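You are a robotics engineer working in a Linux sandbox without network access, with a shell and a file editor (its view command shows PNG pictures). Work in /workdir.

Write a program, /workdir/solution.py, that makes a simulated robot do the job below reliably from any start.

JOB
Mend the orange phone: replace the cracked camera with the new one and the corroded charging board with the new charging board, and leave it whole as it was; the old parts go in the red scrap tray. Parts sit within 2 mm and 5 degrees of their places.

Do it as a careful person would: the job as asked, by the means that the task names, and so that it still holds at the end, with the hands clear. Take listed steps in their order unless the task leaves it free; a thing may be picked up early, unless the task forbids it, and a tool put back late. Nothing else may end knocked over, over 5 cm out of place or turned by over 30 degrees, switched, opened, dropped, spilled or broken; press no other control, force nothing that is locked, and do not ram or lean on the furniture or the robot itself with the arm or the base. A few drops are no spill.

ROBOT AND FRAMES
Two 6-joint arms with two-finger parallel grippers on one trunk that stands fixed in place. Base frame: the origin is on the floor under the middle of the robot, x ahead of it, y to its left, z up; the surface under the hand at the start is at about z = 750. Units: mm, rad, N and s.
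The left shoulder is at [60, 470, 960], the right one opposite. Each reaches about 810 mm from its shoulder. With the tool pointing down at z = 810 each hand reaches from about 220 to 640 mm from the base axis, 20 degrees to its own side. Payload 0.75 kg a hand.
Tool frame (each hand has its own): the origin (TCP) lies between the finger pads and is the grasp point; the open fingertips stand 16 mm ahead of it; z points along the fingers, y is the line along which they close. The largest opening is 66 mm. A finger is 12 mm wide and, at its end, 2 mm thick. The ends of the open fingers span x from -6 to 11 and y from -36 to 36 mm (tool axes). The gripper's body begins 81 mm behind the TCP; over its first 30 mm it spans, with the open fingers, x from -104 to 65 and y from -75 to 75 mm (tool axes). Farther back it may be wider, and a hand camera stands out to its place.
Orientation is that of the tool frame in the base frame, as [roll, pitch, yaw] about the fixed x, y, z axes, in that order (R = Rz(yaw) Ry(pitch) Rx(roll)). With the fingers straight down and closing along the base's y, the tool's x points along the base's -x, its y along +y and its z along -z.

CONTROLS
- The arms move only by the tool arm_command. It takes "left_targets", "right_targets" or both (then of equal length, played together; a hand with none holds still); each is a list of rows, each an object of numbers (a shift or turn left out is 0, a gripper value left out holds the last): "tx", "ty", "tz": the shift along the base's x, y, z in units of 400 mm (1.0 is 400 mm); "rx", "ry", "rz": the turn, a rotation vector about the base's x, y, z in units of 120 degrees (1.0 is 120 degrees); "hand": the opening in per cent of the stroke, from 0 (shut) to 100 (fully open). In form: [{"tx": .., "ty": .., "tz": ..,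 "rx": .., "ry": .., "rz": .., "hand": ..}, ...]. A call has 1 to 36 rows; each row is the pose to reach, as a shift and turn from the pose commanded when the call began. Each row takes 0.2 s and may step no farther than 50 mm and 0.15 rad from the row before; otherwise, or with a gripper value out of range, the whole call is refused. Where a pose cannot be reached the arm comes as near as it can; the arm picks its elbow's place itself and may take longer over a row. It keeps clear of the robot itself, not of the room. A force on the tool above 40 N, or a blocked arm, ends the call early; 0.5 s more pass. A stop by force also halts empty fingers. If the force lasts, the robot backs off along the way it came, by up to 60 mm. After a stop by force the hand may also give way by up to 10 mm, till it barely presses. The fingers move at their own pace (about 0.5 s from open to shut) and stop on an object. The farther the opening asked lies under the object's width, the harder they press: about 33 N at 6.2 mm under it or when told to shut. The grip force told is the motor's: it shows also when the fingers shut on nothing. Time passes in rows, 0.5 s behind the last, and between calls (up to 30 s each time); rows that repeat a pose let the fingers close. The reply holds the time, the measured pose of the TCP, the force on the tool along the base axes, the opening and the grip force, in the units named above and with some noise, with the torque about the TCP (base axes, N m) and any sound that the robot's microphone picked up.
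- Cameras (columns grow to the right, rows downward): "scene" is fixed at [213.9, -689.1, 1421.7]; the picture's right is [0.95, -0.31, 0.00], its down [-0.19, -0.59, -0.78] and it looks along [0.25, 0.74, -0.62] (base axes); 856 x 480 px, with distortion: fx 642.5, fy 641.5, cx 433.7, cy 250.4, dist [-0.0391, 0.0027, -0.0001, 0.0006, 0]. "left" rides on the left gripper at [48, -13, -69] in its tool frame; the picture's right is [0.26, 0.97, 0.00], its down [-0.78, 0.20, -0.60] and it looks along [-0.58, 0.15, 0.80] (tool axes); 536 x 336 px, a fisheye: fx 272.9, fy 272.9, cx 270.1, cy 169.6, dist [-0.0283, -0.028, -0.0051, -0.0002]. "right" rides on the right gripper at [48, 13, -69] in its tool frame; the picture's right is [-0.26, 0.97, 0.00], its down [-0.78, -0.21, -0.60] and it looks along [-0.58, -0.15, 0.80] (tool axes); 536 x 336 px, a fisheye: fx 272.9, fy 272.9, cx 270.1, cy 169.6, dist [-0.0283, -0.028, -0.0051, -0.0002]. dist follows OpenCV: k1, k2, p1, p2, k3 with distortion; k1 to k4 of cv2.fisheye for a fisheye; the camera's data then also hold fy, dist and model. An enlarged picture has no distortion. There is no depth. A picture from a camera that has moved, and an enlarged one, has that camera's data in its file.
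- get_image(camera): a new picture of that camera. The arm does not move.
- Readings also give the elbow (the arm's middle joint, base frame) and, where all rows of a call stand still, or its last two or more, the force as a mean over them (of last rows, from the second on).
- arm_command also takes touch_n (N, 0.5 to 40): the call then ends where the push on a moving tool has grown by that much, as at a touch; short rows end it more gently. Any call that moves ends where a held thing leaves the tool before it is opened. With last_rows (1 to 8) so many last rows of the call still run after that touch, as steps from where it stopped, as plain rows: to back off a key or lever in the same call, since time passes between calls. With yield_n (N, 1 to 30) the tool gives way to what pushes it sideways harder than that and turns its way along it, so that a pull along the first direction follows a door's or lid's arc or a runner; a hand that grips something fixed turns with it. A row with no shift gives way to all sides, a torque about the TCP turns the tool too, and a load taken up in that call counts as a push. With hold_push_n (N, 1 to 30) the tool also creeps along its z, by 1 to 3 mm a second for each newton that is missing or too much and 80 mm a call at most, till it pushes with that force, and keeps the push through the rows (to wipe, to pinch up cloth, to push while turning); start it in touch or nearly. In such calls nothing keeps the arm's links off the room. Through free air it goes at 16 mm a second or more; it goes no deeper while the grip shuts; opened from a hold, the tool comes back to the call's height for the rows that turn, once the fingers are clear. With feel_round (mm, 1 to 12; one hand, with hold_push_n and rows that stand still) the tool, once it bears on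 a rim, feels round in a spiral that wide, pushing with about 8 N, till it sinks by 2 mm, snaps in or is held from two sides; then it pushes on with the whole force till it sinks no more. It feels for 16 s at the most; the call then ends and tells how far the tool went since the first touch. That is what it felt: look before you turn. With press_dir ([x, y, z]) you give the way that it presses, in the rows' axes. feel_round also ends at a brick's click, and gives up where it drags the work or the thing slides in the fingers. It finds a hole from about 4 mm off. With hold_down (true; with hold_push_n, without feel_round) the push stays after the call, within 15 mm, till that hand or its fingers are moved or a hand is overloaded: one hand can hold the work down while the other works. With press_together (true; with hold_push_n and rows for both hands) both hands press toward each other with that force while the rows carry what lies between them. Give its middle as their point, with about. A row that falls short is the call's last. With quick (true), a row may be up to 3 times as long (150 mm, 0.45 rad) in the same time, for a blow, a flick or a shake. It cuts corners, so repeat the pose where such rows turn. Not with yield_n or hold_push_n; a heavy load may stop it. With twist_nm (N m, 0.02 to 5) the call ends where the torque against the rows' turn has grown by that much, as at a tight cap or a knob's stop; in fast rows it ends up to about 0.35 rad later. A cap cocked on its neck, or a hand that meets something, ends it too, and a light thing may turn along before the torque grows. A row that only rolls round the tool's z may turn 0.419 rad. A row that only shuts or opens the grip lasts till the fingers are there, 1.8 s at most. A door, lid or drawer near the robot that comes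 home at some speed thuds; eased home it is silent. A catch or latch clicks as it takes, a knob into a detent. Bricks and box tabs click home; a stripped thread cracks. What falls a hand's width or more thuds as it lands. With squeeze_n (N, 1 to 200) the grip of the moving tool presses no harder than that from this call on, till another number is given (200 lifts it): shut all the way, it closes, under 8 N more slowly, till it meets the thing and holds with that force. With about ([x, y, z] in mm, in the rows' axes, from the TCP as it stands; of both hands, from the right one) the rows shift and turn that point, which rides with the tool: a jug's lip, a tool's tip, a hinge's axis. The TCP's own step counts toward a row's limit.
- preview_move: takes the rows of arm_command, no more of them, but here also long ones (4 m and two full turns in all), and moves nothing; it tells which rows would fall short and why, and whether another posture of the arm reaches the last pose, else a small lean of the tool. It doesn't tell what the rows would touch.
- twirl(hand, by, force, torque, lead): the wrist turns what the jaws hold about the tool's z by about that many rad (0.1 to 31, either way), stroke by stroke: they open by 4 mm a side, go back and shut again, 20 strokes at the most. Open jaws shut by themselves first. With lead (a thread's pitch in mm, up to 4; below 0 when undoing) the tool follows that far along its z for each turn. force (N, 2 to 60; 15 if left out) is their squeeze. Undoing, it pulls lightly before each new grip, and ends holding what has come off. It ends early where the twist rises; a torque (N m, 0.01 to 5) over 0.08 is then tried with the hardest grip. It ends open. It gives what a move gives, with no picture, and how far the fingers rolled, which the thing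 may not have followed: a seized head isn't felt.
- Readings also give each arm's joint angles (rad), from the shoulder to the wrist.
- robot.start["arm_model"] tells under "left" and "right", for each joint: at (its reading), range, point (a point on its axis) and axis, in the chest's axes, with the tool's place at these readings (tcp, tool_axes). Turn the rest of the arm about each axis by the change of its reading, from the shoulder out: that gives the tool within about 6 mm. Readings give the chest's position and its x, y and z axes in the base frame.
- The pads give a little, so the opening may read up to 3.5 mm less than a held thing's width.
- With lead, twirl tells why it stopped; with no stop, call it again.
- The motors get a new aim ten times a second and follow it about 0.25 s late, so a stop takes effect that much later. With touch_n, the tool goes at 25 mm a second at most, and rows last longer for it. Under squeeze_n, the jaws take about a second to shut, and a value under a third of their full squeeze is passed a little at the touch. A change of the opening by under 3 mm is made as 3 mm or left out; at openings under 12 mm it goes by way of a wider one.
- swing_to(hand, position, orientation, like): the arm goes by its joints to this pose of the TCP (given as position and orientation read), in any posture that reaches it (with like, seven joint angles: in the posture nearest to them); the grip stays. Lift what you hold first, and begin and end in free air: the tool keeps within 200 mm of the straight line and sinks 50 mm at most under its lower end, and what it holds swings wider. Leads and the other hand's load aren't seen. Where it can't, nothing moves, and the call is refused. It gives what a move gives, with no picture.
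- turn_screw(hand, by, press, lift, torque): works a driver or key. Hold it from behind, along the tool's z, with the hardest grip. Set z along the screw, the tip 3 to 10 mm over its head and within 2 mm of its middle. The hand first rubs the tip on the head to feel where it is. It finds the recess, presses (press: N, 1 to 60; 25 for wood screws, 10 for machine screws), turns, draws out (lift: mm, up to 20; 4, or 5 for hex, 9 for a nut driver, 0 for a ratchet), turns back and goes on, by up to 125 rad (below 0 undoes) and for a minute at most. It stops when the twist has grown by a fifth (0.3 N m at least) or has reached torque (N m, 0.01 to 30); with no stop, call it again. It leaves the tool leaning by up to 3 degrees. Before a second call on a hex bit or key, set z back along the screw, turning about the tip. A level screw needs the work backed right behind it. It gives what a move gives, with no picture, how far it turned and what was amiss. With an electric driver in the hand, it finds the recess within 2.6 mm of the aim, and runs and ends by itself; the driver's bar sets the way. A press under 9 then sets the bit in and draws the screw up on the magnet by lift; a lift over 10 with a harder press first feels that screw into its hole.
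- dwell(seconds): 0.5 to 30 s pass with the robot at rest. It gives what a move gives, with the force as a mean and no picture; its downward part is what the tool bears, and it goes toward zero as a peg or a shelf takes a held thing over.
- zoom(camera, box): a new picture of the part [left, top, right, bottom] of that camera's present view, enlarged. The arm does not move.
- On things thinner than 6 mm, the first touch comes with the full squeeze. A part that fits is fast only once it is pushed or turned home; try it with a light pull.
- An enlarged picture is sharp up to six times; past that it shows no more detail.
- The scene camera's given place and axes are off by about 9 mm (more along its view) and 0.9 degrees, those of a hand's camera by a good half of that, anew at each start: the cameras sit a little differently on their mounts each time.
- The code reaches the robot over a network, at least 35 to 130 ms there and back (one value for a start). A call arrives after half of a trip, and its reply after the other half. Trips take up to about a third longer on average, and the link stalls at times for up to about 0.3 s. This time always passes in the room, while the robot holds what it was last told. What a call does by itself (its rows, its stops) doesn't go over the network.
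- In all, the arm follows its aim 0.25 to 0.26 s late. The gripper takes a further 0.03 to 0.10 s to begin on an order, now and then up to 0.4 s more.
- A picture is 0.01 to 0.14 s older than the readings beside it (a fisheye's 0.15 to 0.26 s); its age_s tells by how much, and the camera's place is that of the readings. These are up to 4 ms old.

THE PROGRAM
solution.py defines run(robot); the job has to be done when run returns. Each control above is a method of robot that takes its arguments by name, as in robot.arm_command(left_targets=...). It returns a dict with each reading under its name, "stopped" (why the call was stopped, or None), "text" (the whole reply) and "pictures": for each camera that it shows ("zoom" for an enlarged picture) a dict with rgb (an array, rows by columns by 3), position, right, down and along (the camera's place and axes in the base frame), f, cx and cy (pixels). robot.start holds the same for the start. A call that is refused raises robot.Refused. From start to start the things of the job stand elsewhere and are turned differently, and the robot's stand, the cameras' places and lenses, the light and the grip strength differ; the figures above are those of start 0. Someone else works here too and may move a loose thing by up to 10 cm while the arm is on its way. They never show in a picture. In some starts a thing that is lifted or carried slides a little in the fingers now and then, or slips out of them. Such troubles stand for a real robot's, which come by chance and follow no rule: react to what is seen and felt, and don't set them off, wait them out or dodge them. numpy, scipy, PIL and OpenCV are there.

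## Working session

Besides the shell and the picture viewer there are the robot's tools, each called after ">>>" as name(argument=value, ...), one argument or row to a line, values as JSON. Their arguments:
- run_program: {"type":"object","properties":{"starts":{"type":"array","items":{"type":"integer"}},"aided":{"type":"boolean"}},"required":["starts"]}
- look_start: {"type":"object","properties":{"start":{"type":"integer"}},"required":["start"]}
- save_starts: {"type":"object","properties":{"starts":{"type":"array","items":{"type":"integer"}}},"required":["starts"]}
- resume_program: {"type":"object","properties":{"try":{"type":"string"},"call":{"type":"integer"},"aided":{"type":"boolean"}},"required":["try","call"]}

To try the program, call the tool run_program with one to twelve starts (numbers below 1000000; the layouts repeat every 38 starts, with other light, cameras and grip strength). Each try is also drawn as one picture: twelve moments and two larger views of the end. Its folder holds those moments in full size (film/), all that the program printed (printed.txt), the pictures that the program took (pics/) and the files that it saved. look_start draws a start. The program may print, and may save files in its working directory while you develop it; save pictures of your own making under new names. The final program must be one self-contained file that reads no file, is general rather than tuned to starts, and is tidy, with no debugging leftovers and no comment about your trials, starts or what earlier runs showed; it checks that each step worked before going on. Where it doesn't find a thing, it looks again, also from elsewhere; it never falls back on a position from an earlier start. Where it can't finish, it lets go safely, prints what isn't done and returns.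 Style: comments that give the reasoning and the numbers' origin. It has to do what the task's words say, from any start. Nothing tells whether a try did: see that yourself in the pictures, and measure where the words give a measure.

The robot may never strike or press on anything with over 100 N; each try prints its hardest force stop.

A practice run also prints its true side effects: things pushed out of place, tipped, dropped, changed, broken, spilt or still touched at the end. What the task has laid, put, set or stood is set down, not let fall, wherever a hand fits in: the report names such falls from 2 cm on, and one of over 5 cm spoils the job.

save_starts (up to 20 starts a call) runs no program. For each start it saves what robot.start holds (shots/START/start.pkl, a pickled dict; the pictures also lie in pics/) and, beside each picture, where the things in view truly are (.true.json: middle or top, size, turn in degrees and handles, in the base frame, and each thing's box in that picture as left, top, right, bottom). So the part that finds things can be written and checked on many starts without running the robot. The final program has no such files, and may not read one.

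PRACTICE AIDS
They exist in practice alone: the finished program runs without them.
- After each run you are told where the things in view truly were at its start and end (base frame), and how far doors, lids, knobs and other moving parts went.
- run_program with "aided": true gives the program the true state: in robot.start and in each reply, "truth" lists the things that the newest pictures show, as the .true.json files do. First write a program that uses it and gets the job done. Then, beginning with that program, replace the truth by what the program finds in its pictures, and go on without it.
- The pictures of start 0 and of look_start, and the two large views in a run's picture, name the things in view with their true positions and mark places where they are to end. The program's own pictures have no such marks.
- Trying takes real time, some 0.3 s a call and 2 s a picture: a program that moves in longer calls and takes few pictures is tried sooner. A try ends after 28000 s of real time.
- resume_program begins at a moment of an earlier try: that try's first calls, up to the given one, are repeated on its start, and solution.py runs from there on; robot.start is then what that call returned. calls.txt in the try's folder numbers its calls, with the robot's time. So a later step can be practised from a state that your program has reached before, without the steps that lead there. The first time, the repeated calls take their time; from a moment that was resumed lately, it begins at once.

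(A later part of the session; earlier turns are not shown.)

```bash
cd /workdir && cat src/f_job.py
```

```text
# ---------------------------------------------------------------- the parts and how they are held

class Grip:
    """A way to hold a part: the frame between the fingertips and the tool's pose, in the part's frame."""

    def __init__(self, frame, width, lean, cost):
        self.frame, self.width, self.cost = frame, width, cost
        self.opening = min(STROKE, width + 7)
        self.shut = width - 8  # gives the full squeeze; fingers that shut farther would fling a part that slips
        # A leaning fingertip holds near its lower corner, and that corner must not go any deeper.
        axes = facing(0, lean)
        touch = axes @ (TIPS + (0.14 * lean / DEG, 0, 0))
        self.tool = frame @ pose((-touch[0], 0, -(axes @ (TIPS + (5, 0, 0)))[2]), axes)


class Part:
    """A thing of the job and where it was last seen."""

    def __init__(self, name, shape, sides=(), least=0.65):
        """Each of the sides to hold it by is (x, y, z, yaw, width, cost). Least is the share of edges that shows it."""
        self.name, self.shape, self.least = name, shape, least
        # Each 6 degrees of lean give the arm 20 mm more reach; the most leaves little of a fingertip to hold with.
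        self.grips = [Grip(flat(x, y, z, (yaw + flip) * DEG), width, lean * DEG, cost + 12 * (lean > 24))
                      for x, y, z, yaw, width, cost in sides for flip in (0, 180) for lean in range(0, 31, 6)]
        self.place = None
        self.sure = False  # it has been measured where it lies
        self.sightings = []  # (share of edges, pose) while it is being sought

    def accept(self):
        """Take the best sighting for the part's place."""
        if not self.sightings:
            raise Trouble(f"the {self.name} is nowhere to be seen")
        self.place, self.sure, self.sightings = max(self.sightings, key=lambda s: s[0])[1], True, []

    @property
    def middle(self):
        return carry(self.place, self.shape.foot)

    def agrees(self, place, other, mm):
        """Whether two poses of the part differ by less than this, in shift and in the turn of its rim."""
        foot = pose(self.shape.foot)
        miss = gap(place @ foot, other @ foot)
        return norm(miss[:3]) < mm and norm(miss[3:]) * self.shape.radius < mm


# The tips go to about 2 mm over a part's underside, so they stay clear of what it lies on. The
# first sides are those that leave room in the phone; the others serve where these are blocked.
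BACK_SIDES = [(0, 0, 35.3, 0, 64, 0), (-25, 0, 35.3, 0, 64, 4), (25, 0, 35.3, 0, 64, 4)]
BATTERY_SIDES = [(-5, 0, 35, 0, 54, 0), (-22, 0, 35, 0, 54, 4), (12, 0, 35, 0, 54, 4), (-5, 0, 35, 90, 62, 5)]
SPEAKER_SIDES = [(-50.7, 0, 35, 0, 58, 0), *((-50.7, y, 35, 90, 26, 4 + abs(y) / 10) for y in (0, -18, 18))]
COVER_SIDES = [(46, 0, 35, 0, 58, 0), *((46, y, 35, 90, 36, 4 + abs(y) / 10) for y in (0, -18, 18))]
CAMERA_SIDES = [(51, 17, 34.4, 0, 12, 0), (51, 17, 34.4, 90, 12, 1)]
BOARD_SIDES = [(-48, 0, 34.4, 0, 20, 0), (-52.75, 0, 34.4, 90, 18.5, 20)]  # by its steel can, or by can and port


# ---------------------------------------------------------------- the job

ASIDE, BETWEEN, SCRAP, SEAT = "aside", "down on the way", "in the scrap tray", "in the phone"
TRAY_FLOOR, PAD, PEDESTAL = 4.0, 2.4, 11.0  # heights; the new parts wait on pedestals on a pad
LEVELS = (0.0, PAD, PEDESTAL)
CLEARLY = 0.73  # from two sides a part shows 0.8 to 1 of its edges, and what only resembles it 0.3 to 0.7
NEAR = spread((0.8, 0.6, 1.5), (0.8, 0.8, 0.5))
ROUND = spread((1.6, 1.6, 0.8), 1.5)  # of the fingers round a part, whose sides are 3 mm high
FINE = spread((0.3, 0.3, 0.9), (0.5, 0.5, 0.25))  # a seat draws a part in from 1.4 mm and 1 degree
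BENCH = ((450, -120), (450, 30), (450, -270), (330, -120), (330, 100), (330, -330), (570, -150))  # places to look at
VOTES = 4  # the most that old pictures count for or against bare mat, since things may be moved
GATE = 65.0  # this far from the phone's middle line a load is clear of its side
OVERHANG = (70, 42, 31)  # the bounds of the room under the phone and its jaws, with 3 mm to spare sideways
RELAY = 5.0  # what it is worth, in an arm's strain, not to set a part down on the way


class Job:
    def __init__(self, robot):
        self.robot = robot
        self.sounds = []  # a part "snap"s as it clicks in and "pop"s as it comes out
        self.unexplained = 0  # pops that no pressing has undone
        self.hands = Hand(robot, "right", self.sounds), Hand(robot, "left", self.sounds)
        self.hand = None  # the one at work; the other is parked
        self.back = Part("phone back", BACK, BACK_SIDES)
        self.battery = Part("battery", BATTERY, BATTERY_SIDES, 0.55)
        self.speaker = Part("speaker housing", SPEAKER, SPEAKER_SIDES, 0.55)
        self.cover = Part("mainboard cover", COVER, COVER_SIDES, 0.55)
        self.old_camera = Part("cracked camera", CAMERA, CAMERA_SIDES, 0.55)
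        self.new_camera = Part("new camera", CAMERA, CAMERA_SIDES)
        self.old_board = Part("corroded charging board", BOARD, BOARD_SIDES, 0.42)
        self.new_board = Part("new charging board", BOARD, BOARD_SIDES, 0.55)
        self.tray = Part("scrap tray", TRAY, least=0.55)
        self.lids = [self.back, self.battery, self.speaker, self.cover]  # what has to come off first, in this order
        self.parts = [*self.lids, self.old_camera, self.old_board, self.new_camera, self.new_board, self.tray]
        self.phone = None  # the pose of the phone, and so of every part that sits in it
        self.load = self.grip = self.hold = None  # the part in the hand, and its pose in the tool's frame
        self.mat = np.zeros((600, 600), int)  # the pictures' votes for bare mat, in squares of 2 mm

    # -- looking

    def scene(self, without=None):
        """The models of all that is known, as (shape, pose)."""
        if self.load:
            self.load.place = self.hand.tool @ self.hold
        things = [(part.shape, part.place) for part in self.parts if part.place is not None and part is not without]
        return things + [(shape, self.phone) for shape in (HOLDER, CHASSIS) if self.phone is not None]

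    def look(self, point=None, radius=0.0):
        """Take a wide picture, and a closer one of what lies round a point, and locate the hand by them."""
        boxes = [WIDE] if point is None else [WIDE, self.hand.box(point, radius + 10)]
        scene = self.scene()
        views = self.hand.locate([thing for thing in scene if thing[1] is self.phone], scene, boxes)
        ground = lattice(views[0].pose[:3, 3] * (1, 1, 0), 260, 2)
        colours = views[0].without(scene + [views[0].fingers])[views[0].cells(carry(inv(views[0].pose), ground))]
        self.mat[self.squares(ground)] += np.where(is_mat(colours), 2, -1) * np.isfinite(colours[:, 0])
        self.mat = np.clip(self.mat, -VOTES, VOTES)
        return views

    @staticmethod
    def squares(points):
        return tuple(np.moveaxis(np.clip((points[..., :2] + (200, 600)) / 2, 0, 599).astype(int), -1, 0))

    def use(self, hand):
        """Bring this hand over the mat, after parking the other."""
        if hand is self.hand:
            return
        if self.hand:
            self.hand.park()
            if not hand.looks:  # both arms stand on one base
                hand.errors[6:12] = self.hand.errors[6:12]
        self.hand = hand
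        middle = np.array(BENCH[0] + (0,)) if self.phone is None else self.phone[:3, 3]
        for x, y in ((-80, 50), (-20, 80), (-120, 0), (-120, 100), (-80, -80), (0, 200), (-120, -200)):
            try:
                hand.enter(middle + (x, y * hand.sign, 0))
                self.look()
                return
            except Mishap as mishap:
                print(f"Looking from elsewhere: {mishap}")
        raise Trouble(f"the {hand.side} hand does not find the mat")

    def watch(self, point, radius, height, turn):
        """Look at a point from this height and side, with either hand. No views if that fails."""
        for hand in sorted(self.hands, key=lambda hand: hand is not self.hand):
            if hand.gaze(point, height, turn * DEG) is not None:
                self.use(hand)
                tool = hand.gaze(point, height, turn * DEG)
                try:
                    if tool is not None:
                        self.travel(tool, STROKE)
                        return self.look(point, radius)
                except Mishap as mishap:
                    print(f"Looking from elsewhere: {mishap}")
                    break
        return []

    def taken(self, part, place):
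        """Whether this place is that of the part's twin: the old and the new look alike."""
        return any(other.shape is part.shape and other is not part and other.place is not None
                   and norm((carry(place, part.shape.foot) - other.middle)[:2]) < 9 for other in self.parts)

    def rests(self, part, place):
        """Whether the part could lie like this: not sunk into other things, nor higher over them than a pedestal."""
        if self.phone is None or part is self.tray:  # the holder is not known yet, and things lie in the tray
            return True
        sole, middle = carry(place, part.shape.sole), carry(place, part.shape.foot)
        relief = Relief(self.scene(part), middle)
        core = middle + 0.6 * (sole - middle)  # its rim may be under the phone
        return (core[:, 2] < relief(core) - 3).mean() < 0.25 and relief.gap(sole) < PEDESTAL + 3

    def spot(self, part, views, middle, radius):
        """The places, best first, at which these pictures seem to show the part."""
        shape, scene, fallen = part.shape, self.scene(part), part.place is not None and part is not self.tray
        raised = BACK.foot[2] if self.phone is None else PEDESTAL if part.place is None and part.grips else 0.0
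        sigma = spread((2.5, 2.5, 0.5), (0.5, 0.5, 3 + 50 / shape.radius)) + spread((0, 0, 2), (5, 5, 0)) * fallen

        def plausible(view, place):
            if part is self.tray:  # its outline alone is too like the pad's
                floor = view.pixels(carry(inv(view.pose) @ place, 0.7 * shape.sole))
                return is_red(view.sample(floor[None])).mean() > 0.3
            return not self.taken(part, place)

        found = []
        for view in views:
            places = likely_places(view, shape, middle, radius, Relief(scene, middle), raised, fallen)
            for score, place in [p for p in places if plausible(view, p[1])][:5]:
                place, share = measure(views, scene, shape, place, sigma)
                note("spot", part, place, share, score)  #DEV
                if share > part.least - 0.05 and score > 0.35:
                    found.append((score + share, place))
        return [place for _, place in sorted(found, key=lambda f: -f[0])]

    def inspect(self, part, place):
        """Measure a part from two sides, which also gives its height. True if it is clearly, or still, there."""
        shape, views = part.shape, []
        middle = carry(place, shape.foot)
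        for turn in (-25, 25, 0, -50):
            if len(views) < 2:
                views += self.watch(middle, shape.radius + 10, max(middle[2] + 25, 50, 1.2 * shape.radius), turn)[-1:]
        if not views:
            return False
        scene = self.scene(part)
        guesses = [place] + self.spot(part, views[:1], middle, 25)[:2] + self.spot(part, views[1:], middle, 25)[:1]
        sight = middle - views[0].pose[:3, 3]
        guesses += [shifted(guess, sight * (level - carry(guess, shape.foot)[2]) / sight[2])
                    for guess in guesses[1:2] for level in (0, PEDESTAL) if part.grips and middle[2] < 15]
        sigma = spread(2, (4, 4, 3 + 30 / shape.radius))
        place, share = max((measure(views, scene, shape, guess, sigma) for guess in guesses), key=lambda m: m[1])
        if share < 0.85:  # a steep tilt takes a second go
            place, share = max((place, share), measure(views, scene, shape, place, sigma), key=lambda m: m[1])
        note("inspected", part, place, share)  #DEV
        # Nearly level and nearly at the height of something to lie on means that it lies on that.
        middle = carry(place, shape.foot)
        levels = (0,) if part is self.tray else (*LEVELS, Relief(scene, middle)(middle))
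        level = min(levels, key=lambda level: abs(level - middle[2]))
        if part is self.tray or abs(level - middle[2]) < 1.4 and tilt_of(place) < 1.3 / shape.radius and level < 20:
            place = flat(*middle[:2], level, yaw_of(place)) @ pose(-shape.foot)
            place, level_share = measure(views, scene, shape, place, spread((1, 1, 0.01), (0.01, 0.01, 2)))
            share = level_share if part is self.tray else max(share, level_share)
        if shape is CAMERA:  # it looks the same from all four sides, so it has turned least
            before = yaw_of(self.phone if part.place is None else part.place)
            quarters = np.round((before - yaw_of(place)) / (np.pi / 2))
            place = place @ flat(*shape.foot, quarters * np.pi / 2) @ pose(-shape.foot)
        if share >= part.least and self.rests(part, place) and not self.taken(part, place):
            part.sightings.append((share, place))
            if share >= CLEARLY or part.place is not None and part.agrees(place, part.place, 2):
                part.accept()
        return part.sure

    def search(self, parts, lookouts):
        """Look round these points, each from a given side, till all the parts are clearly seen."""
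        for point, turn in lookouts:
            if not all(part.sure for part in parts):
                views = self.watch(point, 100, 100, turn)
                for part in parts:
                    if not part.sure:
                        any(self.inspect(part, place) for place in self.spot(part, views, point, 130)[:2])
        for part in parts:
            if not part.sure:
                part.accept()

    def find(self, part):
        """Find a part that is not where it was: it may have fallen, or have been moved by 10 cm."""
        middle = part.middle * (1, 1, 0)
        ways = ((0, 0, 0), (0, 0, -45), (0, 0, 45), (-60, 0, 0), (0, -70, -40), (0, 70, 0), (50, 0, 30), (0, 0, -90))
        self.inspect(part, part.place)
        self.search([part], [(middle + (x, y, 0), turn) for x, y, turn in ways])

    def survey(self):
        """Find the phone, and everything else that the job needs before it is opened."""
        self.hands[1].park()
        self.use(self.hands[0])
        self.search([self.back], [(np.array([x, y, 0.0]), 0) for x, y in BENCH])
        # It is clamped level, at the height of its holder.
        place = flat(*self.back.middle[:2], 0, yaw_of(self.back.place))
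        views = []
        for x, turn in ((-20, -60), (20, 0), (0, -30)):
            views += self.watch(carry(place, (x, 0, BACK.top)), BACK.radius, 65, turn)
        self.phone, share = measure(views, [], BACK, place, spread((1, 1, 0.001), (0.001, 0.001, 1)))
< truncated lines 257-400 >
...:3, 3]) / 2, pace - 2)
        points, steps = carry_all(np.array(way), points), np.arange(len(way))
        lifts = np.maximum(np.maximum(clearance - relief.gap(points), floor - points[..., 2].min(1)), 0)
        lifts = (lifts - pace * abs(steps[:, None] - steps)).max(1)  # no steeper than 45 degrees
        way = [shifted(tool, (0, 0, lift)) for tool, lift in zip(way, lifts)]
        hand.move(way[0], *way, pace=1.5 * pace, opening=opening)
        if lifts[-1] > 2:
            hand.move(goal, pace=10)

    def over(self, place, height):
        """The tool's pose that puts the load this high over a place."""
        return shifted(place @ inv(self.hold), (0, 0, height))

    def height(self, place):
        """How high the load's middle is over where it would be at a place."""
        return (carry(self.hand.tool @ self.hold, self.load.shape.foot) - carry(place, self.load.shape.foot))[2]

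    def pick(self, part, grip):
        """Take a part, looking again on the way down, and lift it clear."""
        hand = self.hand

        def over(height):
            return shifted(part.place @ grip.tool, height * part.place[:3, 2])

        self.travel(over(24), grip.opening)
        self.see(part)
        # The last way down is the shoulder's arc. It is centred where the tips pass the part's top
        # if they barely clear it, and otherwise near the end.
        depth, tight = part.shape.top - grip.frame[2, 3], grip.opening - grip.width < 5
        centred = depth if tight else 1.0
        for _ in range(4):
            hand.move(over(11), pace=5)
            self.see(part, mm=1)
            poised = shifted(over(centred), (depth + 1.5 - centred) * hand.slant())
            hand.move(poised, pace=2)
            hand.settle(poised, NEAR * (0.7 if tight else 1), 6, slanted=True)
            hand.sink(gap(hand.tool, over(0))[2])
            note("down", gap(hand.tool, over(0)))  #DEV
            # If it stays higher than this, a fingertip has landed on the part.
            if gap(hand.tool, over(0))[2] < depth - 0.8 and hand.settle(over(0), ROUND, 4, free=False):
                break
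        else:
            part.sure = False
            raise Mishap(f"the fingers do not get round the {part.name}")
        before = hand.tool
        hand.fingers(grip.shut)
        note("gripped", hand.opening, gap(hand.tool, before)[:3])  #DEV
        if abs(hand.opening + 1.1 - grip.width) > 2:
            part.sure = False
            raise Mishap(f"the fingers have missed the {part.name}")
        # The fingers have centred the part between them and turned it square. The jolt may have
        # moved the hand, most likely after they had it.
        miss = six(inv(before @ inv(grip.tool) @ grip.frame) @ part.place @ grip.frame) * (1, 0, 1, 1, 1, 0)
        self.load, self.grip, self.hold = part, grip, inv(grip.tool) @ grip.frame @ small(miss) @ inv(grip.frame)
        jolt = abs(gap(hand.tool, before)) / 2
        self.see_load(spread((0.5 + norm(jolt[:2]), 0.1, 0.15 + jolt[2]), (0.2, 0.2, 0.1)))
        # The soft arm pulls with about 1 N for each millimetre that it lags, till the clips let go.
        low = hand.tool
        for pull in (8, 14, 22, 30):
            hand.move(shifted(low, (0, 0, pull)), pace=pull / 8, free=False)
            if gap(hand.tool, low)[2] > 3:
                hand.move(shifted(low, (0, 0, 13)), pace=3)
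                self.draw_out()
                return self.see_load()
        self.let_go()
        raise Mishap(f"the {part.name} does not come out")

    def draw_out(self):
        """Take a load that has fallen partly under the phone out sideways; going up would strip it off."""
        sole = carry(inv(self.phone) @ self.hand.tool @ self.hold, self.load.shape.sole)
        side, under = np.sign(sole[:, 1].mean()), (abs(sole) < OVERHANG).all(1)
        if under.any():
            way = side * OVERHANG[1] - side * (side * sole[under, 1]).min()
            self.hand.move(shifted(self.hand.tool, way * self.phone[:3, 1]), pace=4, free=False)

    def let_go(self):
        """Open the fingers and draw them up, slowly while they are beside the part."""
        self.scene()
        self.hand.fingers(self.grip.opening)
        self.load = None
        self.hand.move(*(shifted(self.hand.tool, (0, 0, z)) for z in (2, 4, 6, 9, 14, 22)))

    def lay(self, goal, where):
        """Set the load down on the mat or in the tray, and see that it lies there."""
        hand, part = self.hand, self.load
        self.travel(self.over(goal, 24))
        views = self.see_load()
        if where == SCRAP:
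            before = self.tray.place
            self.see(self.tray, views)
            goal = self.tray.place @ inv(before) @ goal
        hand.move(self.over(goal, 5), pace=6)
        hand.settle(self.over(goal, 5), spread(1.2, 1), 3)
        hand.move(self.over(goal, -0.7), pace=2, free=False)
        for _ in range(3):
            if self.height(goal) > 0.8:
                hand.sink(self.height(goal) + 0.5)
        height = self.height(goal)
        note("laid", height)  #DEV
        self.let_go()
        if abs(height) > 2:
            part.sure = False
            self.mat[self.squares(lattice(part.middle, 0.7 * part.shape.radius + 4, 1))] = -VOTES
            raise Mishap(f"the {part.name} has come to rest on something")
        part.place = goal
        self.see(part)

    def seat(self):
        """Set the load in its place and push it home, aiming a little differently after each failure."""
        hand, part = self.hand, self.load
        self.travel(self.over(self.phone, 11))
        for attempt, nudge in enumerate(((0, 0), (0, 0), (0.9, 0), (-0.9, 0), (0, 0.9), (0, -0.9))):
            goal, snaps = shifted(self.phone, (*nudge, 0)), hand.sounds.count("snap")
            self.see_load()
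            hand.move(self.over(goal, 7), pace=2)
            hand.settle(self.over(goal, 7), NEAR, 5)
            self.see_load()
            # It meets its clips 0.8 mm over its seat, and the last way down is the shoulder's arc.
            poised = shifted(self.over(goal, 0.8), 2 * hand.slant())
            hand.move(poised, pace=1.5, free=False)
            hand.settle(poised, FINE, 10, slanted=True)
            hand.sink(self.height(goal) + 1)
            note("sunk", part, hand.tool @ self.hold, attempt)  #DEV
            if hand.sounds.count("snap") == snaps:
                hand.bear((5, 9) if part is self.back else (5, 9, 14, 20))  # any harder, and it slides in the fingers
            if hand.sounds.count("snap") > snaps:
                self.let_go()
                return self.confirm(part)
            self.see_load()
            # The fingers are better used on its top: the back takes a harder push than they pass on
            # by its sides, and a part that is held too deep stays up because the fingertips land first.
            rest = shifted(self.phone, (0, 0, np.clip(self.height(self.phone), 0.8, 0.8 + min(attempt, 2))))
            if (part is self.back or attempt) and part.agrees(hand.tool @ self.hold, rest, 1.3):
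                self.let_go()
                if self.press(part):
                    return self.confirm(part)
                part.sure = False
                break
            hand.move(self.over(self.phone, 11), pace=2, free=False)
        raise Mishap(f"the {part.name} does not click in")

    def press(self, part):
        """Press with the shut fingertips on a part that lies in its place. True if it clicks."""
        hand, snaps = self.hand, self.hand.sounds.count("snap")
        grips = [grip for grip in part.grips if not grip.cost]
        grip = grips[np.argmin([hand.strain(self.phone @ grip.tool) for grip in grips])]
        top = shifted(self.phone @ grip.tool, (0, 0, part.shape.top - grip.frame[2, 3]))
        self.travel(shifted(top, (0, 0, 15)), 0)
        self.look()
        hand.move(shifted(top, (0, 0, 4)), pace=3)
        hand.settle(shifted(top, (0, 0, 4)), spread(1, 1), 3)
        hand.move(shifted(top, (0, 0, -1.5)), pace=1.5, free=False)
        if hand.sounds.count("snap") == snaps:
            hand.bear((12, 20, 26, 32) if part is self.back else (9, 15, 22))
        hand.move(shifted(top, (0, 0, 20)), pace=4, free=False)
        hand.fingers(STROKE)
        return hand.sounds.count("snap") > snaps

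    def confirm(self, part):
        """Check that a part which has clicked sits in its place."""
        part.place = self.phone
        self.see(part, mm=1)
        # One that rides on its seat's rim seems nearer than it is, so the bound is well under the job's 2 mm.
        if not part.agrees(part.place, self.phone, 1 + part.shape.radius / 100):
            part.sure = False
            raise Mishap(f"the {part.name} sits awry")
        part.place = self.phone

    def loose(self):
        """How many parts lie in the phone unclipped: each of the six that is out accounts for one pop."""
        out = 6 - sum(part.place is self.phone for part in self.parts)
        return self.sounds.count("pop") - self.sounds.count("snap") - out - self.unexplained

    def secure(self):
        """Press home what has popped out unasked, the last put in first. Pressing a lid presses what is under it."""
        under = {self.back: self.parts[1:], self.cover: [self.new_camera], self.speaker: [self.new_board]}
        hidden = []
        for part in (*self.lids, self.new_board, self.old_board, self.new_camera):
            if part.place is self.phone and part not in hidden:
                hidden += under.get(part, [])
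                if self.loose() > 0:
                    note("securing", part.name)  #DEV
                    tools = np.array([self.phone @ grip.tool for grip in part.grips])
                    self.use(min(self.hands, key=lambda hand: hand.strain(tools).min()))
                    if not self.press(part):
                        self.see(part)
                        if part.place is not self.phone:
                            part.sure = False
                            self.bring(part, SEAT)
        if self.back.place is not self.phone or self.loose() < 0:
            self.unexplained += self.loose()

    def put_down(self):
        """Lower the load on to whatever is under it, and let go."""
        part = self.load
        sole = carry(self.hand.tool @ self.hold, part.shape.sole)
        drop = Relief(self.scene(part), sole[0]).gap(sole)
        self.hand.move(shifted(self.hand.tool, (0, 0, -drop)), pace=3, free=False)
        self.let_go()
        part.sure = False

    def recover(self):
        """After a mishap: get into free air, and put down whatever is still in the hand."""
        hand = self.hand
        if self.load:
            hand.fingers(self.grip.shut)
            if abs(hand.opening + 1.1 - self.grip.width) > 2:
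                self.scene()
                self.load.sure, self.load = False, None
        if not self.load:
            hand.fingers(min(STROKE, hand.opening + 7))
        hand.move(shifted(hand.tool, (0, 0, min(8 if self.load else 25, 100 - hand.tool[2, 3]))), pace=3, free=False)
        hand.reset()
        if self.load:
            self.see_load()
            self.grip = copy.copy(self.grip)
            self.grip.tool = inv(self.hold)
            places, liking = self.spots(self.load, BETWEEN)
            costs = self.costs(self.load, hand, [self.grip], places)[0] + liking
            self.lay(places[costs.argmin()], BETWEEN) if np.isfinite(costs).any() else self.put_down()

    def arrived(self, part, where):
        """Whether the part lies where it belongs."""
        if where == SEAT:
            return part.place is self.phone
        if where == ASIDE:
            return part.middle[2] < 1
        sole = carry(inv(self.tray.place) @ part.place, part.shape.sole)
        return bool((abs(sole) < (47, 59, TRAY.top)).all())

    def bring(self, part, where):
        """Get a part to where it belongs, taking up the work anew after each mishap."""
        shaken, failed = False, []
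        for _ in range(16):
            try:
                if shaken:
                    self.recover()
                    shaken = False
                for thing in [self.tray] * (where == SCRAP) + [part]:
                    if not thing.sure:
                        self.find(thing)
                if where == SEAT:
                    self.secure()
                if self.arrived(part, where):
                    return
                hand, grip, goal, stage = self.plan(part, where, failed)
                failed.append((hand, grip))
                self.use(hand)
                self.pick(part, grip)
                self.seat() if stage == SEAT else self.lay(goal, stage)
                failed.pop()
            except Mishap as mishap:
                print(f"Trying again: {mishap}")
                note("MISHAP", mishap)  #DEV
                shaken = True
        raise Trouble(f"the {part.name} could not be put {where}")

    def steps(self):
        """The leaflet's order: open the phone, change the camera, change the board, close it."""
        return ([(part, ASIDE) for part in self.lids]
                + [(self.old_camera, SCRAP), (self.new_camera, SEAT), (self.old_board, SCRAP), (self.new_board, SEAT)]
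                + [(part, SEAT) for part in self.lids[::-1]])

    def review(self):
        """Check the end: no part is unclipped under the back, and no one has taken an old part out of the tray."""
        if self.loose() > 0:
            self.bring(self.back, ASIDE)
            self.bring(self.back, SEAT)
        camera, board = self.old_camera, self.old_board
        # A board that lies on the camera (6 mm from middle to side) hides it, and then stands for both.
        hidden = Relief([(BOARD, board.place)], camera.middle, 6)(camera.middle) > 0
        self.tray.sure = False
        for part in [board] if hidden else [board, camera]:
            part.sure = False
            self.bring(part, SCRAP)

    def withdraw(self):
        """Put down what is still held, on the mat or else where it is, and take the hand away."""
        for unload in (self.recover, self.recover, self.put_down):
            try:
                if self.load:
                    unload()
                if self.hand:
                    self.hand.park()
                return
            except Mishap as mishap:
                print(f"While withdrawing: {mishap}")


def run(robot):
    job = Job(robot)
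    steps = job.steps()
    try:
        job.survey()
        while steps:
            note("checkpoint", job, len(steps))  #DEV
            job.bring(*steps[0])
            steps.pop(0)
        note("checkpoint", job, 0)  #DEV
        job.review()
        print("The phone is mended.")
    except (Trouble, Mishap) as trouble:
        left = "; ".join(f"{part.name} {where}" for part, where in steps) or "the last check"
        print(f"Stopped: {trouble}. Not done: {left}.")
        note("STOPPED", trouble)  #DEV
    finally:
        job.withdraw()
```

```bash
cd /workdir && sed -n 255,402p src/f_job.py
```

```text
            views += self.watch(carry(place, (x, 0, BACK.top)), BACK.radius, 65, turn)
        self.phone, share = measure(views, [], BACK, place, spread((1, 1, 0.001), (0.001, 0.001, 1)))
        note("phone", self.phone, share)  #DEV
        if share < self.back.least:
            raise Trouble("the phone does not show well enough to be measured")
        for part in [*self.lids, self.old_camera, self.old_board]:
            part.place, part.sure = self.phone, True
        around = ((-60, 140), (60, 140), (-150, 60), (-60, -140), (60, -140), (-150, -60), (-130, 200), (30, 220))
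        lookouts = [(self.phone[:3, 3] + (x, y, 0), turn) for turn in (0, -35) for x, y in around]
        self.search([self.new_camera, self.new_board, self.tray], lookouts)

    def see(self, part, views=None, mm=2.5):
        """Measure a part again where it lies; it has not changed its height."""
        views = views or self.look(part.middle, part.shape.radius)
        sigma = spread((mm, mm, 0.05), (0.05, 0.05, mm * (0.6 + 12 / part.shape.radius)))
        place, share = measure(views, self.scene(part), part.shape, part.place, sigma)
        note("see", part, place, share)  #DEV
        if share >= part.least and not (part.place is self.phone and part.agrees(place, self.phone, 0.8)):
            part.place = place
        elif share < part.least and part.place is not self.phone:  # in the phone, glare on its steel can hide a part
            part.sure = False
            raise Mishap(f"the {part.name} is not where it was")

    def see_load(self, sigma=spread((0.4, 0.05, 0.25), (0.2, 0.3, 0.05))):
        """Measure how the part sits in the fingers, for it may have slid or turned between them.

        Their faces keep it centred and square, so it is free only in their plane.
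        """
        part, hand, frame = self.load, self.hand, self.grip.frame
        if abs(hand.opening + 1.1 - self.grip.width) > 2:  # the pads give by 1.1 mm
            raise Mishap(f"the fingers have lost the {part.name}")
        views = self.look(carry(hand.tool, TIPS), part.shape.radius)
        scene = self.scene(part)
        place, share = measure(views, scene, part.shape, part.place, sigma, frame)
        if share < 0.85:
            slid = measure(views, scene, part.shape, part.place, spread((3, 0.05, 1.5), (1, 7, 0.05)), frame)
            if slid[1] > share + 0.12:
                place, share = slid
        note("load", part, place, share, six(inv(part.place @ frame) @ place @ frame))  #DEV
        if share > 0.4:
            self.hold = inv(hand.tool) @ place
        return views

    # -- planning

    def spots(self, part, where):
        """The poses in which the part could be put there, and what each costs."""
        shape = part.shape
        if where == SEAT:
            return self.phone[None], np.zeros(1)
        if where == SCRAP:
            middle, extent, margins, turns = self.tray.middle + (0, 0, TRAY_FLOOR), (55, 5), (3, 6), 24
        else:
            middle, extent, margins, turns = self.phone[:3, 3], (255, 15), (7, 15), 12
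        feet = lattice(middle, *extent)
        yaws = yaw_of(self.phone) + np.linspace(0, 2 * np.pi, turns, endpoint=False)
        places = np.repeat([flat(0, 0, 0, yaw) @ pose(-shape.foot) for yaw in yaws], len(feet), 0)
        feet = np.tile(feet, (turns, 1))
        places[:, :3, 3] += feet
        sole = np.vstack([(shape.sole - shape.foot) * size + shape.foot for size in (1, 0.7, 0.35)])
        points, scene = carry_all(places, sole), self.scene(part)
        under, around = (Relief(scene, middle, margin)(points) - middle[2] for margin in margins)
        free, roomy = (abs(under) < 1).all(1), (abs(around) < 1).all(1)
        if where == SCRAP:  # where little of the tray is within reach, the one old part may have to go on the other
            inside, rise = ((under > -1) & (under < 6)).all(1), under.max(1)
            places[:, 2, 3] += rise
            return places[inside], (norm(feet - middle, axis=1) / 60 + 1.5 * ~roomy + 3 * rise)[inside]
        # Bare mat, and not beyond the phone, where the hand would come near the leaflet.
        bare = cv2.morphologyEx((self.mat > 0).astype(np.uint8), cv2.MORPH_CLOSE, np.ones((4, 4), np.uint8))
        bare = cv2.erode(bare, np.ones((9, 9), np.uint8))
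        free &= bare[self.squares(points)].all(1) & (feet[:, 0] < middle[0] + 50)
        abreast = abs((feet - middle) @ self.phone[:3, 1])  # the way on to the phone is by its side
        cost = norm(feet - part.middle, axis=1) / 100 + 2 * ~roomy + np.maximum(GATE + 15 - abreast, 0) / 30
        if where == ASIDE:  # what both hands reach is kept free for passing parts on
            farther = np.max([norm((feet - hand.shoulder)[:, :2], axis=1) for hand in self.hands], 0)
            cost += np.maximum(720 - farther, 0) / 30
        return places[free], cost[free]

    def costs(self, part, hand, grips, places):
        """For each grip and each pose of the part: the arm's strain, and how tight it is for the fingers."""
        exact, roomy = (Relief(self.scene(part), part.middle, margin) for margin in (0, 4))
        costs = []
        for grip in grips:
            tools = places @ grip.tool
            cost = hand.strain(tools)
            within = np.isfinite(cost)
            points = carry_all(tools[within], hand_points(grip.opening))
            # The soft arm bears a graze of 1 mm. As a last resort, a finger's sloping back may wedge a part free.
            graze, tight = np.maximum(-exact.gap(points), 0), np.clip(-roomy.gap(points), 0, 4)
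            cost[within] += 8 * graze + np.select([graze > 14, graze > 1], [np.inf, 50]) + tight / 2
            costs.append(cost + grip.cost / 2)
        return np.array(costs)

    def plan(self, part, where, failed):
        """Choose hand, grip and goal. Where no one grip will do, the goal is a stop on the mat.

        A hand and a side to hold by are liked less for each time that they have failed.
        """
        def table(places):
            return np.array([self.costs(part, hand, part.grips, places) for hand in self.hands])

        doubt = [[(hand is not self.hand) + 1.5 * sum(h is hand and (g.frame == grip.frame).all() for h, g in failed)
                  for grip in part.grips] for hand in self.hands]
        start = table(part.place[None]) + np.array(doubt)[..., None]
        goals, liking = self.spots(part, where)
        end = table(goals) + liking
        total = start + end
        if where != ASIDE and total.size and not total.min() < RELAY + start.min() + end.min():
            stops, liking = self.spots(part, BETWEEN)
            stop = table(stops)
            relayed = start + stop + liking + RELAY + (stop + end.min(2, keepdims=True)).min((0, 1))
            if relayed.min(initial=np.inf) < total.min():
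                goals, total, where = stops, relayed, BETWEEN
        if not total.size or np.isinf(total.min()):
            raise Trouble(f"there is no way to take the {part.name} and put it {where}")
        hand, grip, goal = np.unravel_index(total.argmin(), total.shape)
        note("plan", part, where, self.hands[hand].side, part.grips[grip], goals[goal], total.min())  #DEV
        return self.hands[hand], part.grips[grip], goals[goal], where

    # -- moving

    def gates(self, tools):
        """The pose beside the phone by which the load goes from the one tool pose to the other, if it has to.

        A load goes on or off the phone straight across a long side. If it slips there, it slides
        down lengthwise and stays face up; over the phone's end a narrow part rolls on its back.
        """
        middles = [carry(inv(self.phone) @ tool @ self.hold, self.load.shape.foot)[:2] for tool in tools]
        on = [(abs(middle) < CHASSIS.corners.max(0)[:2]).all() for middle in middles]
        return [shifted(tools[near], (np.copysign(GATE, middles[far][1]) - middles[near][1]) * self.phone[:3, 1])
                for near, far in ((0, 1), (1, 0)) if on[near] and not on[far]]

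    def travel(self, goal, opening=None):
        """Go to a pose over whatever lies between. A load is carried low, so that it cannot fall far."""
        hand, way, stops = self.hand, [self.hand.tool], [goal]
        points, floor, clearance, pace = hand_points(max(hand.opening, opening or 0)), 55, 18, 25
        if self.load:
            points, floor, clearance, pace = np.vstack([points, carry(self.hold, self.load.shape.sole)]), 24, 9, 12
            stops = self.gates(way + stops) + stops
        for stop in stops:  # the turn about the vertical is kept apart, so that it goes the way the wrist can
            start, turn = way[-1], heading_of(stop) - heading_of(way[-1])
            change = gap(shifted(stop, (0, 0, 0, 0, 0, -turn)), start)
            count = 1 + int(max(norm(change[:3]), 150 * abs(turn), 150 * norm(change[3:])) / pace)
            shares = np.arange(1, count + 1) / count
            way += [shifted(shifted(start, change * share), (0, 0, 0, 0, 0, turn * share)) for share in shares]
        relief = Relief(self.scene(self.load), (way[0][:3, 3] + goal[:3, 3]) / 2, pace - 2)
        points, steps = carry_all(np.array(way), points), np.arange(len(way))
        lifts = np.maximum(np.maximum(clearance - relief.gap(points), floor - points[..., 2].min(1)), 0)
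```

```bash
cd /workdir && cat dev/drops2.py; grep -n -E "DROP|MISHAP|STOPPED|PLAN" runs/037_start99/out.txt | cut -c1-260 | tail -50
```

```text
# ---- experiment: let go of loads beside the phone, to practise the recovery
_rng = np.random.default_rng()
_follow = Arm.follow; _travel = Job.travel; ARMED = [False]; DROPS = [0]; LIMIT[0] = 1200
CHANCE = {BOARD: 0.75, BACK: 0.0, CAMERA: 0.0, BATTERY: 0.15, SPEAKER: 0.35, COVER: 0.3}
def _jtravel(s, goal, opening=None):
    ARMED[0] = s.load is not None and DROPS[0] < 7 and _rng.random() < CHANCE[s.load.shape]
    try: _travel(s, goal, opening)
    finally: ARMED[0] = False
def _afollow(s, path, opening=None, free=True, least=IDLE):
    if ARMED[0] and len(path) > 3:
        ARMED[0] = False; job = JOB[0]; part = job.load; opts = []
        for k in range(2, len(path)):
            for u in (0.25, 0.5, 0.75, 1):
                q = path[k - 1] + u * (path[k] - path[k - 1]); place = inv(job.phone) @ s.truly(q)[0] @ job.hold
                mid = carry(place, part.shape.foot)
                w = norm(s.truly(path[k])[0][:2, 3] - s.truly(path[k - 1])[0][:2, 3]) * (28 < abs(mid[1]) < 64 and abs(mid[0]) < 90)
                opts.append((w, k, q))
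        w = np.array([o[0] for o in opts])
        if w.sum() > 0:
            _, k, q = opts[_rng.choice(len(w), p=w / w.sum())]; DROPS[0] += 1
            _follow(s, path[:k] + [q], opening, free, least)
            job.scene(); say('DROP', job.load.name, job.load.middle - job.phone[:3, 3], 'yaw %.0f' % (yaw_of(job.load.place) / DEG))
            s.fingers(min(STROKE, s.opening + 6)); s.fingers(0)
            raise Mishap('dropped on purpose')
    _follow(s, path, opening, free, least)
Job.travel = _jtravel; Arm.follow = _afollow
119:[78] PLAN aside right grip [-5.  0.] 0 lean 0 battery [-119.84  -90.21    0.  ] yaw 0.0 tilt 0.0  1.6
133:[94] DROP battery [ -3.52 -59.03  47.82] yaw -0
134:[96] MISHAP dropped on purpose
148:[106] PLAN aside right grip [-5.  0.] -90 lean 18 battery [-134.87  -75.23    0.  ] yaw 60.0 tilt 0.0  13.7
168:[134] PLAN aside right grip [-50.7   0. ] 0 lean 0 speaker housing [ -89.74 -150.16    0.  ] yaw 30.0 tilt 0.0  1.7
189:[160] PLAN aside right grip [46.  0.] 0 lean 0 mainboard cover [-120.08   44.79    0.  ] yaw 0.0 tilt 0.0  4.8
209:[185] PLAN in the scrap tray right grip [51. 17.] 0 lean 0 cracked camera [38.96 98.84  4.01] yaw 15.0 tilt 0.0  0.7
231:[213] PLAN in the phone right grip [51. 17.] 0 lean 0 new camera [51.  17.  32.7] yaw -0.0 tilt 0.0 off [ 0.  0. -0.]  0.4
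255:[248] PLAN in the scrap tray right grip [-48.   0.] 0 lean 0 corroded charging board [ 48.22 118.9    4.09] yaw -15.0 tilt 0.0  2.4
269:[264] DROP corroded charging board [-21.82  31.97  46.2 ] yaw 0
270:[266] MISHAP dropped on purpose
284:[276] PLAN in the scrap tray right grip [-48.   0.] 0 lean 0 corroded charging board [ 48.22 118.9    4.09] yaw -15.0 tilt 0.0  10.2
297:[296] DROP corroded charging board [-30.67  59.57  41.02] yaw -45
298:[298] MISHAP dropped on purpose
312:[310] PLAN in the scrap tray right grip [-48.   0.] 0 lean 0 corroded charging board [ 48.22 118.9    4.09] yaw -15.0 tilt 0.0  6.5
333:[342] PLAN in the phone right grip [-48.   0.] 0 lean 0 new charging board [-21.85   0.    32.8 ] yaw -0.0 tilt 0.0 off [ 0.  0. -0.]  0.3
347:[361] MISHAP stopped in row 8 (right hand): the held thing left the tool; the commanded pose is now the measured one
361:[371] PLAN in the phone right grip [-48.   0.] 0 lean 0 new charging board [-21.85   0.    32.8 ] yaw -0.0 tilt 0.0 off [ 0.  0. -0.]  2.3
374:[391] DROP new charging board [-22.51  50.49  45.67] yaw 0
375:[393] MISHAP dropped on purpose
389:[403] PLAN in the phone right grip [-48.   0.] 0 lean 0 new charging board [-21.85   0.    32.8 ] yaw -0.0 tilt 0.0 off [ 0.  0. -0.]  4.5
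401:[418] MISHAP stopped in row 6 (right hand): the held thing left the tool; the commanded pose is now the measured one
415:[428] PLAN in the phone right grip [-48.   0.] 0 lean 0 new charging board [-21.85   0.    32.8 ] yaw -0.0 tilt 0.0 off [ 0.  0. -0.]  5.9
428:[449] DROP new charging board [-21.47  41.27  43.82] yaw -0
429:[451] MISHAP dropped on purpose
443:[461] PLAN in the phone right grip [-48.   0.] 0 lean 0 new charging board [-21.85   0.    32.8 ] yaw -0.0 tilt 0.0 off [ 0.  0. -0.]  7.1
452:[472] MISHAP the fingers have missed the new charging board
470:[481] PLAN in the phone right grip [-52.75   0.  ] 90 lean 0 new charging board [-21.85   0.    32.8 ] yaw -0.0 tilt 0.0 off [ 0.  0. -0.]  21.8
482:[495] MISHAP stopped in row 8 (right hand): the held thing left the tool; the commanded pose is now the measured one
496:[505] PLAN in the phone right grip [-52.75   0.  ] 90 lean 0 new charging board [-21.85   0.    32.8 ] yaw -0.0 tilt 0.0 off [ 0.  0. -0.]  23.3
508:[518] MISHAP stopped in row 12 (right hand): the held thing left the tool; the commanded pose is now the measured one
522:[528] PLAN in the phone right grip [-52.75   0.  ] 90 lean 0 new charging board [-21.85   0.    32.8 ] yaw -0.0 tilt 0.0 off [ 0.  0. -0.]  24.8
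534:[544] MISHAP stopped in row 8 (right hand): the held thing left the tool; the commanded pose is now the measured one
548:[554] PLAN in the phone right grip [-52.75   0.  ] -90 lean 0 new charging board [-21.85   0.    32.8 ] yaw -0.0 tilt 0.0 off [ 0.  0. -0.]  25.3
560:[569] MISHAP stopped in row 5 (right hand): the held thing left the tool; the commanded pose is now the measured one
574:[580] PLAN in the phone right grip [-52.75   0.  ] 90 lean 0 new charging board [-21.85   0.    32.8 ] yaw -0.0 tilt 0.0 off [ 0.  0. -0.]  26.3
586:[596] MISHAP stopped in row 9 (right hand): the held thing left the tool; the commanded pose is now the measured one
600:[606] PLAN in the phone right grip [-52.75   0.  ] -90 lean 0 new charging board [-21.85   0.    32.8 ] yaw -0.0 tilt 0.0 off [ 0.  0. -0.]  26.8
609:[617] MISHAP stopped in row 3 (right hand): the held thing left the tool; the commanded pose is now the measured one
610:[620] PLAN in the phone right grip [-52.75   0.  ] 90 lean 0 new charging board [-21.85   0.    32.8 ] yaw -0.0 tilt 0.0 off [ 0.  0. -0.]  27.8
622:[636] MISHAP stopped in row 11 (right hand): the held thing left the tool; the commanded pose is now the measured one
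636:[646] PLAN in the phone right grip [-52.75   0.  ] 90 lean 0 new charging board [-21.85   0.    32.8 ] yaw -0.0 tilt 0.0 off [ 0.  0. -0.]  29.3
648:[662] MISHAP stopped in row 8 (right hand): the held thing left the tool; the commanded pose is now the measured one
662:[672] PLAN in the phone right grip [-52.75   0.  ] -90 lean 0 new charging board [-21.85   0.    32.8 ] yaw -0.0 tilt 0.0 off [ 0.  0. -0.]  29.5
675:[692] MISHAP the fingers have missed the new charging board
689:[702] PLAN in the phone right grip [-52.75   0.  ] 90 lean 0 new charging board [-21.85   0.    32.8 ] yaw -0.0 tilt 0.0 off [ 0.  0. -0.]  30.8
701:[717] MISHAP stopped in row 11 (right hand): the held thing left the tool; the commanded pose is now the measured one
715:[727] PLAN in the phone right grip [-52.75   0.  ] -90 lean 0 new charging board [-21.85   0.    32.8 ] yaw -0.0 tilt 0.0 off [ 0.  0. -0.]  31.0
727:[743] MISHAP stopped in row 4 (right hand): the held thing left the tool; the commanded pose is now the measured one
728:[743] STOPPED the new charging board could not be put in the phone
```

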